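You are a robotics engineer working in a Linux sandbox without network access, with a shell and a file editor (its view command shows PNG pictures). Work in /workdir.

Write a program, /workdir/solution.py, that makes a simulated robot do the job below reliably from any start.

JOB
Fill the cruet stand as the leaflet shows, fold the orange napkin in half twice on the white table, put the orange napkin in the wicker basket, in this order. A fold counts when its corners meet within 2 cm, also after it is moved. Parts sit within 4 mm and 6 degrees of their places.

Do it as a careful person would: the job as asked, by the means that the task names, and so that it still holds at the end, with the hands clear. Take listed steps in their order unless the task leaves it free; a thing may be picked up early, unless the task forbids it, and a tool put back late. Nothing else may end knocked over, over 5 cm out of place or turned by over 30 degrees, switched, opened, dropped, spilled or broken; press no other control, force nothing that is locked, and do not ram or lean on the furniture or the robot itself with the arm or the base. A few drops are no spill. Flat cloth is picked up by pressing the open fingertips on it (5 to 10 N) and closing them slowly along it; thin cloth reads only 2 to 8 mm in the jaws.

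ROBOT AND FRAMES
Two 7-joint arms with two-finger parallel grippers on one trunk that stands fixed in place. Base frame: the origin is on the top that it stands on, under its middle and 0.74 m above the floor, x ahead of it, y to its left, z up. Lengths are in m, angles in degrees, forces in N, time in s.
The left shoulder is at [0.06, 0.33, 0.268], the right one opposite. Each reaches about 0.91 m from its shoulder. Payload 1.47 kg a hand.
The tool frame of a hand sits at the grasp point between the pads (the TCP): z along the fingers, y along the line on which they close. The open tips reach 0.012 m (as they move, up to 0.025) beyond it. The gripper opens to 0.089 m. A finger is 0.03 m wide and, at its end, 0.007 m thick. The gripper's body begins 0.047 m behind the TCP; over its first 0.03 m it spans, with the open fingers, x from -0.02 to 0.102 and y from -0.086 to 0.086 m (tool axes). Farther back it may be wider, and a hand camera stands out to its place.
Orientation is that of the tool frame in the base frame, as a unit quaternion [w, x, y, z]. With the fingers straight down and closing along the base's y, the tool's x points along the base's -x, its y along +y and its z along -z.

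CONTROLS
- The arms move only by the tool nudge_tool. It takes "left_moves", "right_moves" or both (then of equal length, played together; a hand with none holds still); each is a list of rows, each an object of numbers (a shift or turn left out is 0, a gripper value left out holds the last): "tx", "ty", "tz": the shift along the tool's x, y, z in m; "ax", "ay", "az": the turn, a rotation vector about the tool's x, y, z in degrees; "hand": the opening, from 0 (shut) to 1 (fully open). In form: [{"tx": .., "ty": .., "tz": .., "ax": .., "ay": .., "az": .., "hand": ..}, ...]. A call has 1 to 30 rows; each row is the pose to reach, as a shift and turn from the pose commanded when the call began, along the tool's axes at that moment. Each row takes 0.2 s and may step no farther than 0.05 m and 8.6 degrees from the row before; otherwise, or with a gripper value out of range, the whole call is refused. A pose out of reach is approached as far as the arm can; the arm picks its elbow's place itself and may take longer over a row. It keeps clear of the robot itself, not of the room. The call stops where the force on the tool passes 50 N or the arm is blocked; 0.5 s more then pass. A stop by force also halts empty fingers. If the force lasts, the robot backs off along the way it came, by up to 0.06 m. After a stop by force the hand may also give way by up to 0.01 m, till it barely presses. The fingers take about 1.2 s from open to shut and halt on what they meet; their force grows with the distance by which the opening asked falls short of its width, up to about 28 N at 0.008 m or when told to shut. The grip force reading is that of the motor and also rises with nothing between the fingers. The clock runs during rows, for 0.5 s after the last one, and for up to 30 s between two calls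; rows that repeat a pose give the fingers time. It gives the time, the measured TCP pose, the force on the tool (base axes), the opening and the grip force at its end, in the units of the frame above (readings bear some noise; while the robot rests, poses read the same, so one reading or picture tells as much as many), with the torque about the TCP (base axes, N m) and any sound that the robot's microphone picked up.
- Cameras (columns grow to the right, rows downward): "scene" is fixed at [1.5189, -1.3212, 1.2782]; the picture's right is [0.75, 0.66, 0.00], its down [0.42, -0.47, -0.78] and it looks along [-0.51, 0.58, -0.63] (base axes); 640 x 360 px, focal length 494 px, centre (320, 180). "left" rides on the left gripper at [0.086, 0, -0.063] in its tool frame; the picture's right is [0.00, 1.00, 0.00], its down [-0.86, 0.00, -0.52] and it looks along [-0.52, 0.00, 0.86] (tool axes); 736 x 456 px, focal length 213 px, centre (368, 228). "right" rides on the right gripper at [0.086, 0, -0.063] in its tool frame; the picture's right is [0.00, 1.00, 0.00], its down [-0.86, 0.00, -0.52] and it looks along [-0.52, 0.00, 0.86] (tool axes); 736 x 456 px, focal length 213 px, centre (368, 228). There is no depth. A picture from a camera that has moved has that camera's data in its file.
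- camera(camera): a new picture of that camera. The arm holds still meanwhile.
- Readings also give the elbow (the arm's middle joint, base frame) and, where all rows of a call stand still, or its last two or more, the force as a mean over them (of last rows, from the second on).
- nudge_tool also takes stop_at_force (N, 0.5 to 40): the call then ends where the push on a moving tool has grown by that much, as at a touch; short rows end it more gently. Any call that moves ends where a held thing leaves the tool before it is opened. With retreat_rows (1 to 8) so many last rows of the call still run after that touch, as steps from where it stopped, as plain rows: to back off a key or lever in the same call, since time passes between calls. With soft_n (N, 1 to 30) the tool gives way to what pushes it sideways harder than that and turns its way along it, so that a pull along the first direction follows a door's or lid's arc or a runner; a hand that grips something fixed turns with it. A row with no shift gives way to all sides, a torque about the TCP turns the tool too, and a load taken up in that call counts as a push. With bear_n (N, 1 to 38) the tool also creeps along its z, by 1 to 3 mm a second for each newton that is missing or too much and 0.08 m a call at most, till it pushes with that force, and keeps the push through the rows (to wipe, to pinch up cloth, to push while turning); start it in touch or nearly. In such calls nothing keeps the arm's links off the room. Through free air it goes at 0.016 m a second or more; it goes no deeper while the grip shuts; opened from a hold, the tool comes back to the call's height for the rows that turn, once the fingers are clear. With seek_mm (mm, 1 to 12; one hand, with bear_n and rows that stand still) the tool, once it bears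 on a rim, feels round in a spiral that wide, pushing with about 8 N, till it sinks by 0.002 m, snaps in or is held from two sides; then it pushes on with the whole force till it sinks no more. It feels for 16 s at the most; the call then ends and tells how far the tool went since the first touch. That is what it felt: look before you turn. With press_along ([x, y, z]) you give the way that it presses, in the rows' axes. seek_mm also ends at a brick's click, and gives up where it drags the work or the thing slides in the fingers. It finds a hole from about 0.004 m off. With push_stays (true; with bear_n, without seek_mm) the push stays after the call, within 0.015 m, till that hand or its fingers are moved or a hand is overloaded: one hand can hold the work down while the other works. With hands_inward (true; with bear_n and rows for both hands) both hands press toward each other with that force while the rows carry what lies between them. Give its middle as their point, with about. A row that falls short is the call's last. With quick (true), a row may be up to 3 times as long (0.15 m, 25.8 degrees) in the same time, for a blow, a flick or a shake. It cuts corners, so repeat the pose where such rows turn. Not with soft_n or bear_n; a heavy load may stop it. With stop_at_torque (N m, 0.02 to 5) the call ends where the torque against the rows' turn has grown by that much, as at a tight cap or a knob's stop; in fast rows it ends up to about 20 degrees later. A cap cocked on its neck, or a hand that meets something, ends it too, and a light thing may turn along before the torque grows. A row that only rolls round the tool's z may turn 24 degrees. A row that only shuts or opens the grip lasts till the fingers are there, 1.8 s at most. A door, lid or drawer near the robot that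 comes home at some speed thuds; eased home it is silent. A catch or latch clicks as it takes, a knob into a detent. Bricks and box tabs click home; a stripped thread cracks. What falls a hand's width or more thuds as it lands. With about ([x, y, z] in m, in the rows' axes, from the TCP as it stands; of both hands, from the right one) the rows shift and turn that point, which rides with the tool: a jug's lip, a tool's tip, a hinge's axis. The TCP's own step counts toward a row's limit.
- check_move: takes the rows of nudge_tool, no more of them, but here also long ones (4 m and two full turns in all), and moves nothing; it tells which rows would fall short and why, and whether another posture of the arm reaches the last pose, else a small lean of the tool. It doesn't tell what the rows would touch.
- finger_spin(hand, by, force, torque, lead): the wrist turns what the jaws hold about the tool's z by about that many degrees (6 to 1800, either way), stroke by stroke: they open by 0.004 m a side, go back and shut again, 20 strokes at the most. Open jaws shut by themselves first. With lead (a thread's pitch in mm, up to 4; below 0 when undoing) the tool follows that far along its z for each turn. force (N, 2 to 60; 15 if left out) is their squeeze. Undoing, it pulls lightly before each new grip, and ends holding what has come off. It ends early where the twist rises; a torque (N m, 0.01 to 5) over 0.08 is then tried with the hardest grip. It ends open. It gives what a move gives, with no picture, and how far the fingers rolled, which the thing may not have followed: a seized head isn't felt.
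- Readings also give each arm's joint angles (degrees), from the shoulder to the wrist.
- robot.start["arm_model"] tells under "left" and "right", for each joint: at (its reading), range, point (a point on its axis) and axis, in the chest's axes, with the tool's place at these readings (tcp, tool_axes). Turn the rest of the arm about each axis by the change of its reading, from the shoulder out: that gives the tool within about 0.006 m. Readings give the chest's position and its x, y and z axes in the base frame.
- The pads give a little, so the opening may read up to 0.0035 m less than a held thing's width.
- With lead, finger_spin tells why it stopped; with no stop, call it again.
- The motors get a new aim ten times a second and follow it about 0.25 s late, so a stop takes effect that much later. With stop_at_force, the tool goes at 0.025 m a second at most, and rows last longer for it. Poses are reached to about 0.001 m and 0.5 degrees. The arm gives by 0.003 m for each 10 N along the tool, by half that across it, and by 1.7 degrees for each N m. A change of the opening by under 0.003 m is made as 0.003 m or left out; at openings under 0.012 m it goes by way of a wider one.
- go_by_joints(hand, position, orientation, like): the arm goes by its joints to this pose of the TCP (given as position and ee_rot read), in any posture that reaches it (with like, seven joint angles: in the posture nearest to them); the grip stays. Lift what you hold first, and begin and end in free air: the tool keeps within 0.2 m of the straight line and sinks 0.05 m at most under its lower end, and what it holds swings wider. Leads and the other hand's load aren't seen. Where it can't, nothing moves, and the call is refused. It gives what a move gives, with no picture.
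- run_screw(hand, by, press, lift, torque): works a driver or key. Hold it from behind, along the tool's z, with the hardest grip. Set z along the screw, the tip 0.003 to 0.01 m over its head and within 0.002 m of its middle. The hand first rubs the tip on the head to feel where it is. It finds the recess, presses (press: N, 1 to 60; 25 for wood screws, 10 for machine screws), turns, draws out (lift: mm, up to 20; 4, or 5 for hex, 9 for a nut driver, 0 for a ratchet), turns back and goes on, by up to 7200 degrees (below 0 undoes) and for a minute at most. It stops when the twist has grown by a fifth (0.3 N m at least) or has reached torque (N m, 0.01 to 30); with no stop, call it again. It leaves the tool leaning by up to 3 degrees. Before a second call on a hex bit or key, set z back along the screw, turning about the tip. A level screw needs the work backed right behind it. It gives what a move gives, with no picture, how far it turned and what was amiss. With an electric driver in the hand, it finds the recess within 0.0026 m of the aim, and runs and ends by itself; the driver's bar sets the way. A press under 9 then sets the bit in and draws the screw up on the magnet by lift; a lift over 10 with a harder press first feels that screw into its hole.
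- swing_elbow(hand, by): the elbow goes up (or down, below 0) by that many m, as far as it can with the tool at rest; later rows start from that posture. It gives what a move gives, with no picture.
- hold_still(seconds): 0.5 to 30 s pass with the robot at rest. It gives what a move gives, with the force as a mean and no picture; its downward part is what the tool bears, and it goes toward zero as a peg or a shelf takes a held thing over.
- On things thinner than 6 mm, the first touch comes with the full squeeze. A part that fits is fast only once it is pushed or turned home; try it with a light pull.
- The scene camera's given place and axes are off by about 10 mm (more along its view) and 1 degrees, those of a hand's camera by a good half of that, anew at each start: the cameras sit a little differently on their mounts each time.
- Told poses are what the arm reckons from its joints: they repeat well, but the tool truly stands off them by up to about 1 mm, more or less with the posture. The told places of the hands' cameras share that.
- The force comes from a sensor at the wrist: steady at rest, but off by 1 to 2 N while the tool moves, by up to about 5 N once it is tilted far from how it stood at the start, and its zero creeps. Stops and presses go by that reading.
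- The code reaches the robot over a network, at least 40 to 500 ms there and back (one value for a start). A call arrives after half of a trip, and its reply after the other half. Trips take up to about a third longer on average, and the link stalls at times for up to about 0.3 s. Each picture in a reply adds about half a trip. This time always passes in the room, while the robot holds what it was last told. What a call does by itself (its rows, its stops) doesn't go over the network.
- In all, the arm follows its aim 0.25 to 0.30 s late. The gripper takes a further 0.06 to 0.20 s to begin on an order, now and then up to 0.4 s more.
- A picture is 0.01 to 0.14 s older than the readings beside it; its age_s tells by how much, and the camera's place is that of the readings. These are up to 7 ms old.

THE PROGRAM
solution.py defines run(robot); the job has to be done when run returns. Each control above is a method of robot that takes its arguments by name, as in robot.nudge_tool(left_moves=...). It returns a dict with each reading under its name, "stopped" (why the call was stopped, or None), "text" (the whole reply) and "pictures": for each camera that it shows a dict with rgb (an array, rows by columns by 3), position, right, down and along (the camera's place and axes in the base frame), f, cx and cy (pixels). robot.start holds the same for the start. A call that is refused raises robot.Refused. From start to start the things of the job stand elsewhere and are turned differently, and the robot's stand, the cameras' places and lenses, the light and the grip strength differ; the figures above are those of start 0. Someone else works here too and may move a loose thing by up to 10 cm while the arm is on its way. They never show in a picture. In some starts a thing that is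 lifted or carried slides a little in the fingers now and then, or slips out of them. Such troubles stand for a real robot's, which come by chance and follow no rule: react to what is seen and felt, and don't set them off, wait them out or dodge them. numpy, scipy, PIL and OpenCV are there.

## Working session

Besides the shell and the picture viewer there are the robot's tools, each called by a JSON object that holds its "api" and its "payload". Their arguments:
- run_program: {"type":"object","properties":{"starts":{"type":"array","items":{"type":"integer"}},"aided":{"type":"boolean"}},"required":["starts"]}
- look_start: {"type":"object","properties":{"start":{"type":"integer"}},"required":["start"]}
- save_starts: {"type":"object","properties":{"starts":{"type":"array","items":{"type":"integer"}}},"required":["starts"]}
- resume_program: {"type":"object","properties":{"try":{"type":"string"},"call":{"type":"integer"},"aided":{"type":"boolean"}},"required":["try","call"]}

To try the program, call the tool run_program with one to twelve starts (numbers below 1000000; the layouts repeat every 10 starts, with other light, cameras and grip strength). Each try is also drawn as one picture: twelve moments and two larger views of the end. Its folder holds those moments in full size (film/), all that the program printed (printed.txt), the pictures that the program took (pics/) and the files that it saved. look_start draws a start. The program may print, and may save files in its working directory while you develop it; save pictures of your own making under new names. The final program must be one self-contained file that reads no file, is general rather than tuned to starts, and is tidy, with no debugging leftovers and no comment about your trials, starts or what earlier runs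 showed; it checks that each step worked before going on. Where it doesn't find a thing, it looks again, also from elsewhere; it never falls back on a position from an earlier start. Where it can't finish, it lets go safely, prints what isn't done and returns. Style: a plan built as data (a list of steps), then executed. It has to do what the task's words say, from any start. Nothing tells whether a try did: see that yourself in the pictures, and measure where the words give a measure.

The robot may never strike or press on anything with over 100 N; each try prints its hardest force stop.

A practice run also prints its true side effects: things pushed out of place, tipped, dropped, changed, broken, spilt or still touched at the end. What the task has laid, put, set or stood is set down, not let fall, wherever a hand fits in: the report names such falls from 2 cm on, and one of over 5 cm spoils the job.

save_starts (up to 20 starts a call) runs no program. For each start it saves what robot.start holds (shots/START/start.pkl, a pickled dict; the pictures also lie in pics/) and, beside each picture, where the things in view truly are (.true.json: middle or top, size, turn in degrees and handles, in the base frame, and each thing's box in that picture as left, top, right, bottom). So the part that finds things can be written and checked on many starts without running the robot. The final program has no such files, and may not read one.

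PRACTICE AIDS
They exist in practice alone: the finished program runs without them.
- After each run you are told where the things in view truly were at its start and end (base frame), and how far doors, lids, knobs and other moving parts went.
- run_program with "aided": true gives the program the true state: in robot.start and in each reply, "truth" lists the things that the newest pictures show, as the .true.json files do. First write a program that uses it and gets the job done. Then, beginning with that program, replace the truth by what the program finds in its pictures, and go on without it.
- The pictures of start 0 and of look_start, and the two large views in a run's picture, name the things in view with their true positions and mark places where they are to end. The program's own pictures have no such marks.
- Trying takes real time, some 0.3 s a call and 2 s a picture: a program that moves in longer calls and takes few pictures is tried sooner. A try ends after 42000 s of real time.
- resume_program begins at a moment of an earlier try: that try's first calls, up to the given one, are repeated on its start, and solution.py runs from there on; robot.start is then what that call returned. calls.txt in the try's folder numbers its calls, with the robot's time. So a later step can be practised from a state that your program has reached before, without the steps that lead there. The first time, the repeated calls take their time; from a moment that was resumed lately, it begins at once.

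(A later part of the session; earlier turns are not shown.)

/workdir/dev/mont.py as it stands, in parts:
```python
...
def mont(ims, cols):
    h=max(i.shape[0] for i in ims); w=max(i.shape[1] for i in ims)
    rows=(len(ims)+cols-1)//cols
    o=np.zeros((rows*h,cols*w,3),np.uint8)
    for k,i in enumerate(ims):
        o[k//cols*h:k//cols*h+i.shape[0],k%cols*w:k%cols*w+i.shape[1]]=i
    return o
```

```bash
cd /workdir; ls; cat src/a_base.py
```

```text
dev
pics
runs
shots
solution.py
src
start0
view
import itertools
from collections import namedtuple

import cv2
import numpy as np
from scipy import ndimage
from scipy.optimize import least_squares
from scipy.spatial.transform import Rotation

# ------------------------------------------------------------------ the robot

HANDS = ("left", "right")
SHOULDER = {"left": np.array([0.06, 0.33, 0.268]), "right": np.array([0.06, -0.33, 0.268])}
FULL_OPENING = 0.089
TIP = 0.025                  # how far nearly shut fingertips reach beyond the TCP
WRIST_BACK, WRIST_SIDE = 0.247, 0.076
UPPER_ARM, FOREARM = 0.2977, 0.3511
LEAST_ARM_RISE = 20.0        # the elbow stays this far up, to pass over the leaflet
UP = np.array([0.0, 0.0, 1.0])

Pose = namedtuple("Pose", "p R")


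class Trouble(Exception):
    """A step did not work out."""


class Slipped(Trouble):
    """A held thing left the fingers."""


def heading(degrees):
    return np.array([np.cos(np.radians(degrees)), np.sin(np.radians(degrees))])


def bearing(v):
    return float(np.degrees(np.arctan2(v[1], v[0])))


def wrap(degrees):
    return (degrees + 180.0) % 360.0 - 180.0


def unit(v):
    return v / (np.linalg.norm(v, axis=-1, keepdims=True) + 1e-12)


def spin(degrees):
    return Rotation.from_euler("z", degrees, degrees=True).as_matrix()


def tip_over(lean):
    """The turn that tips the vertical toward the level vector lean (its length in degrees)."""
    return Rotation.from_rotvec([-lean[1], lean[0], 0.0], degrees=True).as_matrix()


def attitude(camera_side, lean=(0.0, 0.0)):
    """Fingers down, the camera toward the bearing camera_side, the wrist leaning by lean."""
    return tip_over(lean) @ spin(camera_side) @ np.diag([1.0, -1.0, -1.0])


def lean_of(axis):
    """The lean of an upward axis, as tip_over takes it."""
    return unit(axis[:2]) * np.degrees(np.arccos(np.clip(axis[2], -1, 1)))


def side_and_lean(R):
    lean = lean_of(-R[:, 2])
    return bearing(tip_over(lean).T @ R[:, 0]), lean


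def at_tip(point, R):
    return Pose(np.asarray(point, float) - TIP * R[:, 2], R)


def tip_of(pose):
    return pose.p + TIP * pose.R[:, 2]


def shifted(pose, by):
    return Pose(pose.p + by, pose.R)


def within_reach(hand, pose, least_rise=LEAST_ARM_RISE):
    """Whether the arm holds the pose with its elbow well up and not folded tight."""
    z = pose.R[:, 2]
    flange = pose.p - WRIST_BACK * z - SHOULDER[hand]
    wrist = flange - WRIST_SIDE * unit(flange - (flange @ z) * z)
    d = np.linalg.norm(wrist)
    if not 0.17 < d < 0.635:
        return False
    bend = np.arccos((UPPER_ARM ** 2 + d ** 2 - FOREARM ** 2) / (2 * UPPER_ARM * d))
    return np.degrees(bend + np.arcsin(wrist[2] / d)) >= least_rise


def between(a, b, count):
    turn = Rotation.from_matrix(a.R.T @ b.R).as_rotvec()
    return [Pose(a.p + (b.p - a.p) * k / count,
                 a.R @ Rotation.from_rotvec(turn * k / count).as_matrix())
            for k in range(1, count + 1)]


def rows_needed(a, b, step):
    angle = np.degrees(Rotation.from_matrix(a.R.T @ b.R).magnitude())
    return max(1, int(np.ceil(max(np.linalg.norm(b.p - a.p) / step, angle / 8.0))))


class Arms:
    """The robot's controls, in terms of poses in the base frame."""

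    def __init__(self, robot):
        self.robot = robot
        self.state = dict(robot.start)

    def call(self, control, **arguments):
        try:
            reply = getattr(self.robot, control)(**arguments)
        except self.robot.Refused as refusal:
            raise Trouble(f"{control} was refused: {refusal}")
        self.state.update(reply)
        return reply

    def pose(self, hand):
        w, x, y, z = self.state[hand + "_ee_rot"]
        return Pose(np.array(self.state[hand + "_position"], float),
                    Rotation.from_quat([x, y, z, w]).as_matrix())

    def opening(self, hand):
        return self.state[hand + "_opening"]

    def force(self, hand):
        return np.array(self.state[hand + "_wrist_force"], float)

    def _row(self, hand, goal, opening):
        now = self.pose(hand)
        shift = now.R.T @ (goal.p - now.p)
        turn = Rotation.from_matrix(now.R.T @ goal.R).as_rotvec(degrees=True)
        row = dict(zip(("tx", "ty", "tz", "ax", "ay", "az"), map(float, (*shift, *turn))))
        if opening is not None:
            row["hand"] = min(1.0, opening / FULL_OPENING)
        return row

    def follow(self, waypoints, step=0.04, opening=None, **options):
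        """Lead the hands together through waypoints, each a dict of hand: Pose.

        Returns whether a touch that was asked for (stop_at_force) ended the move.
        """
        last = {hand: self.pose(hand) for hand in waypoints[0]}
        path = []
        for waypoint in waypoints:
            count = max(rows_needed(last[h], waypoint[h], step) for h in last)
            legs = {h: between(last[h], waypoint[h], count) for h in last}
            path += [{h: legs[h][k] for h in last} for k in range(count)]
            last = waypoint
        for part in np.array_split(np.arange(len(path)), -(-len(path) // 20)):
            moves = {h + "_moves": [self._row(h, path[k][h], opening) for k in part] for h in last}
            stopped = self.call("nudge_tool", **moves, **options)["stopped"]
            if stopped and "left the tool" in stopped:
                raise Slipped(stopped)
            if stopped and "as was asked" in stopped:
                return True
            if stopped:
                raise Trouble(stopped)
        for hand, goal in last.items():
            if np.linalg.norm(self.pose(hand).p - goal.p) > 0.015:
                raise Trouble(f"the {hand} hand fell short of its goal")
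        return False

    def move(self, hand, *poses, **options):
        return self.follow([{hand: pose} for pose in poses], **options)

    def arc(self, hand, goal, count=8):
        """Poses from here to goal that turn the hand the way round that its wrist joint allows."""
        now = self.pose(hand)
        (side0, lean0), (side1, lean1) = side_and_lean(now.R), side_and_lean(goal.R)
        out0, out1 = (bearing(pose.p - SHOULDER[hand]) for pose in (now, goal))
        joint = self.state[hand + "_joint angles"][6] * (1 if hand == "left" else -1)
        rough = wrap(side1 - out1) - joint + out1 - out0
        turn = rough + wrap(side1 - side0 - rough)
        return [Pose(now.p + (goal.p - now.p) * t, attitude(side0 + turn * t, lean0 + (lean1 - lean0) * t))
                for t in np.arange(1, count + 1) / count]

    def grip(self, hands, opening):
        row = {"hand": min(1.0, opening / FULL_OPENING)}
        self.call("nudge_tool", **{hand + "_moves": [row] for hand in hands})

    def raise_elbow(self, hand):
        """Swing the elbow back up if it has wandered to one side."""
        elbow = np.array(self.state[hand + "_elbow"]) - SHOULDER[hand]
        pose = self.pose(hand)
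        out = unit((pose.p - WRIST_BACK * pose.R[:, 2] - SHOULDER[hand])[:2])
        if abs(out[0] * elbow[1] - out[1] * elbow[0]) > 0.25 * abs(elbow[2]):
            self.call("swing_elbow", hand=hand, by=0.15)


# ------------------------------------------------------------------ the things

Kind = namedtuple("Kind", "outline radius height grasp grasp_width")
BOTTLE = Kind(((0.0, 0.0225), (0.062, 0.0225), (0.086, 0.0095), (0.1, 0.0092), (0.1, 0.0105),
               (0.108, 0.0105), (0.113, 0.003), (0.128, 0.0025)), 0.0225, 0.128, 0.102, 0.021)
SHAKER = Kind(((0.0, 0.016), (0.059, 0.016), (0.064, 0.01), (0.066, 0.002)), 0.016, 0.066, 0.045, 0.032)
CUP = Kind(((0.0, 0.016), (0.043, 0.016), (0.043, 0.012), (0.066, 0.012)), 0.016, 0.066, 0.039, 0.032)
PAD = 0.013                  # the grasp height of a cruet lies this far beyond the TCP

# The stand in its own frame: x from the handle toward the small rings.
BOARD_HALF, BOARD_TOP, RING_TOP = np.array([0.0678, 0.1097]), 0.012, 0.0317
RINGS = ([(-0.0236, 0.072 * k, 0.0252) for k in (-1, 0, 1)]
         + [(0.0424, 0.056 * k, 0.0187) for k in (-1.5, -0.5, 0.5, 1.5)])
HANDLE = np.array([(-0.063, y, z) for y, z in ((-0.036, 0.012), (-0.036, 0.143), (-0.03, 0.155), (-0.018, 0.16),
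                                               (0.018, 0.16), (0.03, 0.155), (0.036, 0.143), (0.036, 0.012))])
TRAY_FLOOR = 0.004
```

```bash
cd /workdir; cat dev/hooks.py dev/e5.py; cat dev/geo.py dev/mont.py dev/show.py
```

```text
# ---- development hooks (never part of the final program)
import pickle, sys, time, json
LOG=open('log.txt','w',buffering=1)
def log(*a): print(*a,file=LOG)
TRUTH={}; TAG=['']; NPIC=[0]; NCALL=[0]
def tag(s): TAG[0]=s; log('##',s)
def _note(reply):
    for t in reply.get('truth') or []: TRUTH[t['name']]=t
_call=Arms.call
def _logged(self,control,**a):
    r=_call(self,control,**a); _note(r); NCALL[0]+=1
    if control=='camera':
        p=dict(r['pictures'][a['camera']]); n=f"v{NPIC[0]:03d}"; NPIC[0]+=1
        p['png']=cv2.imencode('.png',p.pop('rgb'))[1]
        pickle.dump({'pic':p,'cam':a['camera'],'tag':TAG[0],'truth':r.get('truth'),'st':{k:v for k,v in self.state.items() if k.startswith(('left_','right_','time'))}},open(n+'.pkl','wb'))
        log(NCALL[0],'pic',n,a['camera'],TAG[0])
    else:
        hs=[h for h in HANDS if h+'_moves' in a or a.get('hand')==h]
        log(NCALL[0],f"{self.state['time_s']:.1f}",control[:6],{k:v for k,v in a.items() if 'moves' not in k} or '',*[f"{h[0].upper()}{len(a.get(h+'_moves',[]))} {self.state[h+'_position']} F{self.state[h+'_wrist_force']} o{self.state[h+'_opening']} g{self.state[h+'_finger_force']} J{self.state[h+'_joint angles']}" for h in hs],r['stopped'] or '',{k:v for k,v in r.items() if 'sound' in k} or '')
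    return r
Arms.call=_logged
ORDER=[('table oil bottle',BOTTLE),('green sauce bottle',BOTTLE),('table vinegar bottle',BOTTLE),('table salt shaker',SHAKER),('table pepper shaker',SHAKER),('table paprika shaker',SHAKER),('toothpick holder',CUP)]
def run(robot):
    A=Arms(robot); _note(robot.start); h='right'
    def pic(s,c=h): tag(s); A.call('camera',camera=c)
    def tr(n): t=TRUTH[n]; return np.array(t['centre']),t['tilt']
    A.follow([{k:Pose(np.r_[A.pose(k).p[:2],0.36],A.pose(k).R) for k in HANDS}])
    c=tr('cruet stand')[0][:2]
    A.move(h,Pose(np.array([0.5,A.pose(h).p[1],0.36]),A.pose(h).R))
    A.move('left',Pose(np.array([0.36,0.36,0.36]),A.pose('left').R)) if A.pose('left').p[1]<0.25 and 0 else None
    A.move('left',*A.arc('left',at_tip([0.40,c[1]+0.45,0.25],attitude(90))))
    A.raise_elbow(h); A.raise_elbow('left')
    for side,d in ((90,0),(0,0.03),(-90,0)):
        A.move(h,*A.arc(h,at_tip([*(c+heading(side)*d),0.2],attitude(side,-heading(side)*20))))
        pic(f'stand{side}')
    m=np.mean([tr(n)[0][:2] for n,_ in ORDER],0)
    A.move(h,*A.arc(h,at_tip([m[0],m[1]-0.07,0.19],attitude(-90,(-20,0))))); pic('tray-90')
    A.move(h,*A.arc(h,at_tip([m[0]+0.04,m[1],0.2],attitude(0,(-25,0))))); pic('tray0')
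    pic('left','left')
    for i,(n,K) in enumerate(ORDER):
      try:
        for attempt in range(3):
            p=tr(n)[0]; foot=np.array([p[0],p[1],p[2]-K.height/2])
            side=bearing(foot-SHOULDER[h])
            for th in range(0,40,2):
                R=attitude(side,-heading(side)*th); G=Pose(foot+UP*K.grasp-PAD*R[:,2],R)
                if within_reach(h,G) and within_reach(h,shifted(G,UP*0.06)): break
            now=A.pose(h); top=0.19 if K is BOTTLE or i==3 else 0.14
            op=0.05 if K is BOTTLE else 0.056
            A.move(h,Pose(np.r_[now.p[:2],max(now.p[2],top)],now.R),Pose(np.r_[G.p[:2],top],R),shifted(G,UP*0.055),opening=op) if K is not BOTTLE else A.move(h,Pose(np.r_[now.p[:2],max(now.p[2],top)],now.R),Pose(np.r_[G.p[:2],0.18],R),opening=op)
            A.raise_elbow(h)
            pic(n+':hover'); q=tr(n)[0]
            if np.linalg.norm(q-p)>0.003: print(n,'moved at hover',p,q); continue
            A.move(h,G,step=0.02); pic(n+':around'); q=tr(n)[0]
            if np.linalg.norm(q-p)>0.003: print(n,'moved at around',p,q); A.move(h,shifted(G,UP*0.07)); continue
            break
        A.grip([h],0.0); G=A.pose(h); pic(n+':shut')
        rel=lambda: (np.round(A.pose(h).R.T@(tr(n)[0]-A.pose(h).p)*1000,1),tr(n)[1])
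        r0=rel(); log('rel',r0,'lean',th)
        A.move(h,shifted(G,UP*0.045),step=0.015); pic(n+':lifted'); r1=rel()
        S=TRUTH['cruet stand']; Rs=spin(S['yaw']-90); ring=np.r_[S['centre'][:2],0]+Rs@[RINGS[i][0],RINGS[i][1],0]
        turn=spin(S['yaw']-90-side); off=G.p-foot
        def hold(f,t=1): return Pose(np.asarray(f)+turn@off,turn@G.R)
        z=0.05
        vy=tr('table vinegar bottle')[0][1] if i<2 else foot[1]
        A.move(h,hold([min(foot[0],0.72),max(vy,foot[1])+0.075,z]),hold([ring[0]+(0.07 if i>2 else 0.04),max(ring[1],vy+0.075) if i<2 else ring[1],z]),hold([*ring[:2],0.042]),step=0.025)
        pic(n+':over'); r2=rel()
        if np.linalg.norm(tr('cruet stand')[0][:2]-S['centre'][:2])>0.002: print('stand moved',tr('cruet stand'))
        now=A.pose(h); f=tr(n)[0]-UP*K.height/2; fix=np.r_[ring[:2]-f[:2],0]
        A.move(h,shifted(now,fix)); now=A.pose(h)
        t=A.move(h,shifted(now,UP*(0.008-f[2])),stop_at_force=4,step=0.01)
        pic(n+':in'); r3=rel()
        A.grip([h],K.grasp_width+0.014)
        A.move(h,shifted(A.pose(h),UP*0.06),step=0.02); pic(n+':left')
        e=np.round((tr(n)[0]-ring-UP*(K.height/2+0.012))*1000,1)
        log(n,'rel',r0,r1,r2,r3,'end',e,tr(n)[1])
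        if max(np.abs(r[0]-r0[0]).max() for r in (r1,r2,r3))>2.5 or np.abs(e).max()>3: print(n[:14],*[(r[0].tolist(),r[1]) for r in (r0,r1,r2,r3)],'end',e,tr(n)[1])
      except Trouble as e:
        A.call('hold_still',seconds=1.5); pic('trouble'); pic('trouble','scene'); print(n,'TROUBLE',e,tr(n),A.pose(h).p); return
import numpy as np, cv2, pickle, json
def proj(p,P):
    d=np.asarray(P,float)-p['position']; z=d@p['along']
    return np.stack([p['cx']+p['f']*(d@p['right'])/z,p['cy']+p['f']*(d@p['down'])/z],-1)
def ray(p,uv):
    uv=np.asarray(uv,float)
    return (uv[...,0:1]-p['cx'])/p['f']*p['right']+(uv[...,1:2]-p['cy'])/p['f']*p['down']+p['along']
def onplane(p,uv,z=0):
    r=ray(p,uv); return p['position']+r*((z-p['position'][2])/r[...,2:3])
def warp(p,o,u,v,W,H,res):
    xs,ys=np.meshgrid((np.arange(W)+.5)*res,(np.arange(H)+.5)*res)
    P=np.asarray(o)+xs[...,None]*np.asarray(u)+ys[...,None]*np.asarray(v)
    uv=proj(p,P).astype(np.float32)-0.5
    return cv2.remap(p['rgb'],uv[...,0],uv[...,1],cv2.INTER_CUBIC)
def truth(s):
    d={}
    for c in ['scene','left','right']:
        for t in json.load(open(f'/workdir/shots/{s}/pics/000_{c}.true.json'))['things']: d[t['name']]=t
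    return d
def start(s): return pickle.load(open(f'/workdir/shots/{s}/start.pkl','rb'))
import cv2, numpy as np, sys
def mont(ims, cols):
    h=max(i.shape[0] for i in ims); w=max(i.shape[1] for i in ims)
    rows=(len(ims)+cols-1)//cols
    o=np.zeros((rows*h,cols*w,3),np.uint8)
    for k,i in enumerate(ims):
        o[k//cols*h:k//cols*h+i.shape[0],k%cols*w:k%cols*w+i.shape[1]]=i
    return o
import sys; sys.path.insert(0,'/workdir/dev')
from mont import *
import pickle
def L(run,n):
    d=pickle.load(open(f'/workdir/runs/{run}/{n}.pkl','rb'))['pic']
    i=d['rgb'][...,::-1]
    if 'scene' not in n: i=i[::-1,::-1]
    i=np.ascontiguousarray(i); cv2.putText(i,n,(5,20),0,0.7,(0,255,255),2); return i
if __name__=='__main__':
    cv2.imwrite('/workdir/view/a.png',mont([L(sys.argv[1],n) for n in sys.argv[2:]],2))
```

```bash
cd /workdir; tail -n 22 runs/007_start1/log.txt | cut -c1-330; echo; tail -n 16 runs/007_start3/log.txt | cut -c1-330; ls runs/007_start1 | head -50; tail -5 runs/007_start1/calls.txt | cut -c1-600
```

```text
30 pic v011 right table oil bottle:in
31 60.9 nudge_  R1 [0.4619, -0.1165, 0.1293] F[0.0, 0.0, -0.3] o0.0343 g0.0 J[1.4, 5.5, 26.9, 128.5, -3.5, 46.7, 30.6]  
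32 62.4 nudge_  R3 [0.4609, -0.1175, 0.1886] F[-0.1, -0.3, -0.2] o0.0343 g0.0 J[1.1, -0.5, 26.8, 124.2, 0.2, 56.4, 27.8]  
## table oil bottle:left
33 pic v012 right table oil bottle:left
table oil bottle rel (array([-0.2, -0.4, 51.1]), 0) (array([-0.5, -0.1, 51. ]), 0) (array([ 0. , -0.4, 51.3]), 0) (array([-0.5,  0.3, 51.1]), 0) end [-0.4 -0.   2. ] 0
34 65.7 nudge_  R10 [0.7734, -0.2649, 0.1812] F[0.2, -0.1, 0.4] o0.0504 g0.1 J[-1.5, 53.4, 15.0, 47.5, -12.4, 74.4, 4.4]  
## green sauce bottle:hover
35 pic v013 right green sauce bottle:hover
36 67.8 nudge_  R4 [0.7732, -0.2652, 0.1193] F[-0.1, -0.2, 0.4] o0.0504 g0.1 J[-2.3, 53.6, 14.3, 57.5, -13.1, 63.9, 5.6]  
## green sauce bottle:around
37 pic v014 right green sauce bottle:around
38 70.1 nudge_  R1 [0.773, -0.265, 0.1189] F[-0.2, 0.0, -0.3] o0.0213 g27.6 J[-2.3, 53.7, 14.2, 57.4, -13.1, 63.9, 5.6]  
## green sauce bottle:shut
39 pic v015 right green sauce bottle:shut
rel (array([-4.6, -0.2, 50.7]), 0) lean 6
40 72.0 nudge_  R3 [0.7728, -0.2646, 0.1636] F[0.1, 0.1, -0.2] o0.0 g13.6 J[-1.7, 52.2, 14.3, 52.5, -12.4, 70.1, 4.9] stopped in row 3 (right hand): the held thing left the tool; the commanded pose is now the measured one 
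41 74.3 hold_s {'seconds': 1.5}  
## trouble
42 pic v016 right trouble
## trouble
43 pic v017 scene trouble

33 60.2 nudge_  R10 [0.7538, -0.1735, 0.1792] F[-0.1, 0.3, 0.0] o0.0503 g0.0 J[3.3, 52.0, 19.6, 51.2, -15.9, 73.2, 6.0]  
## green sauce bottle:hover
34 pic v013 right green sauce bottle:hover
35 61.8 nudge_  R4 [0.7543, -0.1746, 0.1196] F[0.0, 0.0, 0.1] o0.0503 g0.1 J[2.5, 53.0, 18.6, 59.2, -16.7, 63.9, 7.1]  
## green sauce bottle:around
36 pic v014 right green sauce bottle:around
37 63.6 nudge_  R1 [0.7542, -0.1744, 0.119] F[0.1, -0.1, 0.3] o0.0211 g28.0 J[2.6, 53.0, 18.5, 59.4, -16.7, 63.7, 7.5]  
## green sauce bottle:shut
38 pic v015 right green sauce bottle:shut
rel (array([-4.5, -0.4, 50.8]), 0) lean 6
39 65.0 nudge_  R3 [0.7542, -0.1741, 0.1643] F[-0.2, -0.1, -0.1] o0.0 g13.5 J[3.2, 51.2, 18.7, 54.9, -15.8, 69.6, 6.7] stopped in row 3 (right hand): the held thing left the tool; the commanded pose is now the measured one 
40 67.1 hold_s {'seconds': 1.5}  
## trouble
41 pic v016 right trouble
## trouble
42 pic v017 scene trouble
calls.txt
film
film.png
log.txt
pics
printed.txt
solution.py
v000.pkl
v001.pkl
v002.pkl
v003.pkl
v004.pkl
v005.pkl
v006.pkl
v007.pkl
v008.pkl
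v009.pkl
v010.pkl
v011.pkl
v012.pkl
v013.pkl
v014.pkl
v015.pkl
v016.pkl
v017.pkl
39 70.4 s camera
40 72.0 s nudge_tool
41 74.3 s hold_still
42 74.7 s camera
43 75.1 s camera
```

```bash
cd /workdir; cat dev/fitgeo.py; cat dev/lib1.py | head -120; cat dev/e3.py
```

```text
import sys; sys.path.insert(0,'/workdir/dev')
from geo import *
from mont import *
from scipy.spatial.transform import Rotation as Rot
from scipy.optimize import least_squares
from scipy.ndimage import map_coordinates, gaussian_filter
pics=[pickle.load(open(f'/workdir/runs/006_start0/st{i}_right.pkl','rb'))['pic'] for i in range(7)]
pics+=[pickle.load(open(f'/workdir/runs/003_start0/a{i}.pkl','rb'))['pic'] for i in (1,6,7)]
G=[gaussian_filter(p['rgb'].astype(float).mean(2),0.7) for p in pics]
names='x y yaw tx ty tz rx ry rz k1 df bx bs br bz sx ss sr sz th hx hy'.split()
x0=np.array([0.485,-0.145,0,0,0,0,0,0,0,0,0, -0.022,0.072,0.0255,0.032, 0.044,0.055,0.019,0.032,0.012,0.068,0.11])
def cam(p,x,k):
    A=np.stack([p['right'],p['down'],p['along']],1); e=x[22+6*k:28+6*k]
    return p['position']+A@x[3:6]+e[:3],Rot.from_rotvec(e[3:]).as_matrix()@A@Rot.from_rotvec(x[6:9]).as_matrix()
def pr(p,x,k,P):
    c,A=cam(p,x,k); d=(P-c)@A; n=d[:,:2]/d[:,2:]
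    n=n*(1+x[9]*(n**2).sum(1,keepdims=True))
    return n*p['f']*(1+x[10])+[p['cx']-.5,p['cy']-.5]
def model(x,c,da=0):
    bx,bs,br,bz,sx,ss,sr,sz,th,hx,hy=x[11:22]; P=[];K=[]
    a=np.linspace(0,2*np.pi,32,endpoint=False)+da
    for cx,cy,r,z in [(bx,i*bs,br,bz) for i in(-1,0,1)]+[(sx,i*ss,sr,sz) for i in(-1.5,-.5,.5,1.5)]:
        P.append(np.stack([cx+r*np.cos(a),cy+r*np.sin(a),z+0*a],1)); K+=[0]*32
    t=np.linspace(-.9,.9,24)+da; cl=c[:2]-[0.485,-0.145]
    for n,d,hn,hd in [((1,0),(0,1),hx,hy),((0,1),(-1,0),hy,hx),((-1,0),(0,-1),hx,hy),((0,-1),(1,0),hy,hx)]:
        z=0 if cl@n>0.068*abs(n[0])+0.11*abs(n[1]) else th
        P.append(np.c_[np.array(n)*hn+np.outer(t*hd,d),z+0*t]); K+=[1]*24
    P=np.vstack(P); R=Rot.from_rotvec([0,0,x[2]]).as_matrix()
    return P@R.T+[x[0],x[1],0],np.array(K)
def measure(x,k,w):
    p=pics[k]; P,K=model(x,p['position']); uv=pr(p,x,k,P); t=pr(p,x,k,model(x,p['position'],1e-3)[0])-uv
    t/=np.linalg.norm(t,axis=1,keepdims=True); n=np.c_[-t[:,1],t[:,0]]
    s=np.arange(-w,w+.01,.25); Q=uv[:,None]+s[None,:,None]*n[:,None]
    I=lambda o: map_coordinates(G[k],[(Q+o*n[:,None])[...,1],(Q+o*n[:,None])[...,0]],order=1)
    d=np.linalg.norm(P-p['position'],axis=1).mean(); hw=0.003*213/d
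    ridge=np.minimum(I(0)-I(hw),I(0)-I(-hw))*0.5+0.5*(I(0)-0.5*(I(hw)+I(-hw))); edge=I(.7)-I(-.7)
    S=np.where(K[:,None]==0,ridge,edge); j=S.argmax(1); ok=(S.max(1)>12)&(j>0)&(j<len(s)-1)
    return uv+s[j][:,None]*n,n,ok
x=np.r_[x0,np.zeros(6*len(pics))]
for free_lens in (False,True):
  for w in (7,5,3,2,2,1.5):
    M=[measure(x,k,w) for k in range(len(pics))]
    def res(x):
        r=[(((pr(p,x,k,model(x,p['position'])[0])-m[0])*m[1]).sum(1))[m[2]] for k,(p,m) in enumerate(zip(pics,M))]
        return np.concatenate(r+[x[22:]/np.tile([3e-4]*3+[1.5e-3]*3,len(pics))*1.0,x[9:11]*(1 if free_lens else 1e5)])
    o=least_squares(res,x,loss='soft_l1',f_scale=.4,x_scale=1e-3,max_nfev=10); x=o.x
  r=res(x); print('rms',np.median(abs(r))*1.48,len(r)); print({n:round(float(v),4) for n,v in zip(names,x)}); print(np.round(x[22:].reshape(-1,6)*1000,1))
  if not free_lens: np.save('/workdir/dev/he0.npy',x[3:9])
ims=[]
for k in (2,5):
    uv=pr(pics[k],x,k,model(x,pics[k]['position'])[0]); i=cv2.resize(pics[k]['rgb'][...,::-1],None,fx=4,fy=4,interpolation=cv2.INTER_CUBIC)
    for q in (uv+.5)*4: cv2.circle(i,tuple(int(v) for v in q),1,(0,0,255),-1)
    c=(uv.mean(0)*4).astype(int); ims.append(i[max(0,c[1]-250):c[1]+250,c[0]-520:c[0]+520][::-1,::-1])
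cv2.imwrite('/workdir/view/a.png',mont(ims,1))
TIP=0.025
SH={'left':np.array([0.06,0.33,0.268]),'right':np.array([0.06,-0.33,0.268])}
def vec(a): return np.array([np.cos(np.radians(a)),np.sin(np.radians(a))])
def ang(v): return np.degrees(np.arctan2(v[1],v[0]))
def orient(cam,lean=(0,0)):
    # cam: direction of the camera side; lean: vector (deg) toward which the wrist leans
    return Rot.from_rotvec([-lean[1],lean[0],0],degrees=True).as_matrix()@tool(cam+180)
def tcp(tip,R): return np.asarray(tip,float)-TIP*R[:,2]
def stretch(h,p,R):
    z=R[:,2]; a=p-0.247*z-SH[h]; ax=a@z; r=np.linalg.norm(a-ax*z)
    return np.hypot(ax,r-0.076)
def nap(r):
    for t in r.get('truth') or []:
        if t['name']=='orange napkin': return t
def look(b,tag,cams=('scene',)):
    t=None
    for c in cams:
        b.pic(c,f'{tag}_{c}'); t=nap(b.st) or t
    print(tag,'t',b.st['time_s'],t and (t.get('own_corners'),t.get('top_z'),t.get('lies_open')), 'op',b.st['left_opening'],b.st['right_opening'])
    return t
def both(b,ways,step=0.03,astep=7.5,hand=None,**kw):
    """ways: list of dict hand->(tip,R)"""
    hs=list(ways[0]); cur={h:b.pose(h) for h in hs}; cur={h:(p+TIP*R[:,2],R) for h,(p,R) in cur.items()}
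    P={h:[] for h in hs}
    for w in ways:
        n=max(len(b.line(*cur[h],*w[h],step,astep)) for h in hs)
        for h in hs:
            P[h]+=[(tcp(p,R),R) for p,R in b.line(*cur[h],*w[h],n=n)]; cur[h]=(np.asarray(w[h][0],float),w[h][1])
    N=len(P[hs[0]]); k=int(np.ceil(N/21)); m=int(np.ceil(N/k))
    for i in range(0,N,m):
        r=b.upd(b.r.nudge_tool(**{h+'_moves':b.rows(h,P[h][i:i+m],[hand]*m) for h in hs},**kw))
        if r['stopped']: print('stopped',r['stopped']); break
    for h in hs:
        p,R=b.pose(h); e=(p-P[h][-1][0])*1000
        if np.linalg.norm(e)>3: print(' short',h,np.round(e,1),b.st[h+'_joint angles'],r['text'][:200].split('time_s')[0])
    return r
def turn_to(b,goals):
    """goals hand->(tip,cam,lean): go there turning the way that joint 7 allows"""
    seq={}
    for h,(tip,cam,lean) in goals.items():
        p,R=b.pose(h); p=p+TIP*R[:,2]
        c0=ang(R[:2,0]); d0=ang(p[:2]-SH[h][:2]); d1=ang(np.asarray(tip[:2])-SH[h][:2])
        j7=b.st[h+'_joint angles'][6]; rel0=j7 if h=='left' else -j7
        rel1=(cam-d1+180)%360-180
        est=rel1-rel0+d1-d0; dc=cam-c0; dc+=360*round((est-dc)/360)
        l0=-np.degrees(np.arcsin(R[:2,2]))
        seq[h]=[(p+(np.asarray(tip)-p)*k/6,orient(c0+dc*k/6,l0+(np.asarray(lean)-l0)*k/6)) for k in range(1,7)]
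    return both(b,[{h:seq[h][k] for h in seq} for k in range(6)],step=0.045,astep=8)
def pinch2(b,G,op,force=7,n=5):
    both(b,[{h:([*p,0.04],R) for h,(p,R) in G.items()},{h:([*p,0.012],R) for h,(p,R) in G.items()}],hand=op/0.089,step=0.04)
    both(b,[{h:([*p,0.003+0.008*np.hypot(*R[:2,2])],R) for h,(p,R) in G.items()}])
    rows=[{}]*3+[{'hand':float(v)} for v in np.linspace(op/0.089,0,n+1)[1:]]+[{'hand':0.0}]
    t=b.st['time_s']
    r=b.upd(b.r.nudge_tool(**{h+'_moves':rows for h in G},bear_n=force))
    for h in G:
        p,R=b.pose(h); print(' pinched',h,r['stopped'],np.round(p+TIP*R[:,2],4),r[h+'_wrist_force'],r[h+'_opening'],r[h+'_finger_force'],r[h+'_joint angles'],round(r['time_s']-t,1))
def run(robot):
    k=which(robot); b=Bot(robot)
    V={0:dict(op=0.03,ins=0.018,flip=True),10:dict(op=0.03,ins=0.018,flip=False),
       5:dict(op=0.022,ins=0.014,flip=True),7:dict(op=0.04,ins=0.018,flip=True),
       9:dict(op=0.03,ins=0.010,flip=False),8:dict(op=0.03,ins=0.025,flip=True)}[k]
    print(V)
    T={t['name']:t for t in robot.start['truth']}
    t=T['orange napkin']; C=np.array(t['own_corners'])[:,:2]; c=C.mean(0)
    ix=[int(np.argmax((C-c)@np.array(d))) for d in [(-1,-1),(-1,1),(1,-1),(1,1)]]
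    nr,nl,fr,fl=C[ix]; print('ix',ix)
    phi=ang(fr+fl-nr-nl); u=vec(phi); v=vec(phi+90); lat=0.015; ins=V['ins']; op=V['op']
    pr=nr+u*ins+v*lat; pl=nl+u*ins-v*lat
    both(b,[{h:([*b.pose(h)[0][:2],0.34],b.pose(h)[1]) for h in SH}],step=0.045)
    turn_to(b,{'right':([0.5,-0.12,0.33],phi+90,(0,0)),'left':([*pl,0.25],phi-90,(0,0))})
    Rr=orient(phi+90,-v*15); Rl=orient(phi-90)
    both(b,[{'right':([*pr,0.22],Rr),'left':([*pl,0.22],Rl)}],step=0.045)
    look(b,'s0',('left','right'))
    pinch2(b,{'right':(pr,Rr),'left':(pl,Rl)},op)
    look(b,'s1',('left','right'))
    W=np.linalg.norm(pl-pr); Lf=0.343-ins
    y0=np.clip(0.15,T['cruet stand']['centre'][1]+0.11+0.09,T['white table']['top'][1]+0.595-0.40)
    def at(s,z,extra=0): return {'right':([0.34+s,y0+lat-extra,z],orient(90,(0,-15))),'left':([0.34+s,y0+lat+W+extra,z],orient(-90))}
    up={'right':([*pr,0.03],Rr),'left':([*pl,0.03],Rl)}
    if V['flip']:
        both(b,[up,at(0.03,0.25),at(-0.02,Lf+0.03)])
        look(b,'s2',('left','right','scene'))
        both(b,[at(0.02,Lf-0.005),at(0.2,0.155)],step=0.025)
        t=look(b,'s3',('left','right','scene'))
        C=np.array(t['own_corners'])[:,:2]; fr,fl=C[ix[2]],C[ix[3]]
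        phi=ang(fl-fr)-90; u=vec(phi); v=vec(phi+90); m=(fr+fl)/2
        def at2(s,z): return {'right':([*(m+u*s-v*W/2),z],orient(phi+90,-v*15)),'left':([*(m+u*s+v*W/2),z],orient(phi-90))}
        both(b,[at2(0.08,0.11),at2(0.03,0.04),at2(ins*0.6,0.008)],step=0.025)
        e=ins*0.6
    else:
        both(b,[up,at(0.03,0.06),at(-0.02,0.14),at(0.0,0.16)])
        t=look(b,'s3',('left','right','scene'))
        C=np.array(t['own_corners'])[:,:2]; fr,fl=C[ix[2]],C[ix[3]]
        phi=ang(fl-fr)-90; u=vec(phi); v=vec(phi+90); m=(fr+fl)/2
        def at2(s,z): return {'right':([*(m+u*s-v*W/2),z],orient(phi+90,-v*15)),'left':([*(m+u*s+v*W/2),z],orient(phi-90))}
        both(b,[at2(-0.09,0.11),at2(-0.03,0.04),at2(-0.005,0.008)],step=0.025)
        e=-0.005
    look(b,'s4',('left','right'))
    both(b,[at2(e,0.008)]*3+[at2(e,0.03),at2(e,0.15)],hand=op/0.089,step=0.04)
    t=look(b,'s5',('left','right','scene'))
    C=np.array(t['own_corners'])[:,:2]; print('miss',np.round(1000*(C[ix[0]]-C[ix[2]])),np.round(1000*(C[ix[1]]-C[ix[3]])),t['corners'])
```

```bash
cd /workdir; cat > dev/sv.py <<'EOF'
import sys; sys.path.insert(0,'/workdir/dev')
from mont import *
import pickle
def load(run,n):
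    d=pickle.load(open(f'/workdir/runs/{run}/v{int(n):03d}.pkl','rb')); p=d['pic']
    p['rgb']=cv2.imdecode(p['png'],1); return d
def L(run,n):
    d=load(run,n); i=d['pic']['rgb'][...,::-1]
    if d['cam']!='scene': i=i[::-1,::-1]
    i=np.ascontiguousarray(i); cv2.putText(i,f"{n} {d['cam']} {d['tag']}",(5,20),0,0.6,(0,255,255),2); return i
if __name__=='__main__':
    cv2.imwrite('/workdir/view/a.png',mont([L(sys.argv[1],n) for n in sys.argv[2:]],2))
EOF
python dev/sv.py 007_start1 13 14 15 16 8 9; for s in 2 4 8 16; do grep -n "rel (" runs/007_start$s/log.txt | cut -c1-200 | head -4; done
```

```text
32:rel (array([ 0.1,  0.2, 51.1]), 1) lean 0
47:table oil bottle rel (array([ 0.1,  0.2, 51.1]), 1) (array([ 0.9,  0.2, 49.8]), 1) (array([ 0.1,  0.7, 51.4]), 1) (array([ 0. , -0.2, 50.1]), 1) end [ 0.3 -0.6  2. ] 0
58:rel (array([ 0.5, -0.1, 49.9]), 0) lean 0
73:green sauce bottle rel (array([ 0.5, -0.1, 49.9]), 0) (array([ 0.2, -0. , 50.3]), 0) (array([ 0.8,  0.1, 50. ]), 0) (array([ 0.5, -0.3, 49.8]), 0) end [-0.4  0.4  2. ] 0
31:rel (array([-0.3,  0.8, 49.9]), 0) lean 0
46:table oil bottle rel (array([-0.3,  0.8, 49.9]), 0) (array([-0.5,  0.2, 50. ]), 0) (array([ 0.2, -0.2, 52.4]), 0) (array([-0.1,  0.3, 52.4]), 0) end [-0.4 -1.   2. ] 0
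56:rel (array([-0.3,  0.4, 50.1]), 0) lean 0
71:green sauce bottle rel (array([-0.3,  0.4, 50.1]), 0) (array([-0.4,  0.3, 49.8]), 0) (array([-0.3, -0.2, 49.5]), 0) (array([-0.3,  0.2, 49.9]), 0) end [0.6 0.  2. ] 0
33:rel (array([-0.2,  0.5, 51.2]), 0) lean 0
48:table oil bottle rel (array([-0.2,  0.5, 51.2]), 0) (array([-0. ,  0.5, 49.8]), 1) (array([-0.2,  0.7, 50.4]), 1) (array([-0.8, -0.3, 51.3]), 1) end [-2.1  0.6  2. ] 0
58:rel (array([-4.9,  0.4, 52.6]), 0) lean 6
73:green sauce bottle rel (array([-4.9,  0.4, 52.6]), 0) (array([-4.7,  0.6, 52. ]), 0) (array([-5. ,  0.1, 51.8]), 1) (array([-5.6,  0.4, 52.9]), 1) end [-0.4 -0.4  2. ] 0
33:rel (array([-0.5, -0.2, 50.9]), 0) lean 0
48:table oil bottle rel (array([-0.5, -0.2, 50.9]), 0) (array([-1.2, -0.3, 51.2]), 0) (array([-0.4,  0.5, 51.1]), 0) (array([-0.9,  0. , 51.1]), 1) end [-0.4  1.   2. ] 0
58:rel (array([-2.2, -0.1, 50.5]), 0) lean 2
73:green sauce bottle rel (array([-2.2, -0.1, 50.5]), 0) (array([-0.8, -0.2, 50.4]), 0) (array([-1.3, -0.4, 50.1]), 0) (array([-1.6, -0.3, 50.3]), 0) end [-0.4  0.   2. ] 0
```

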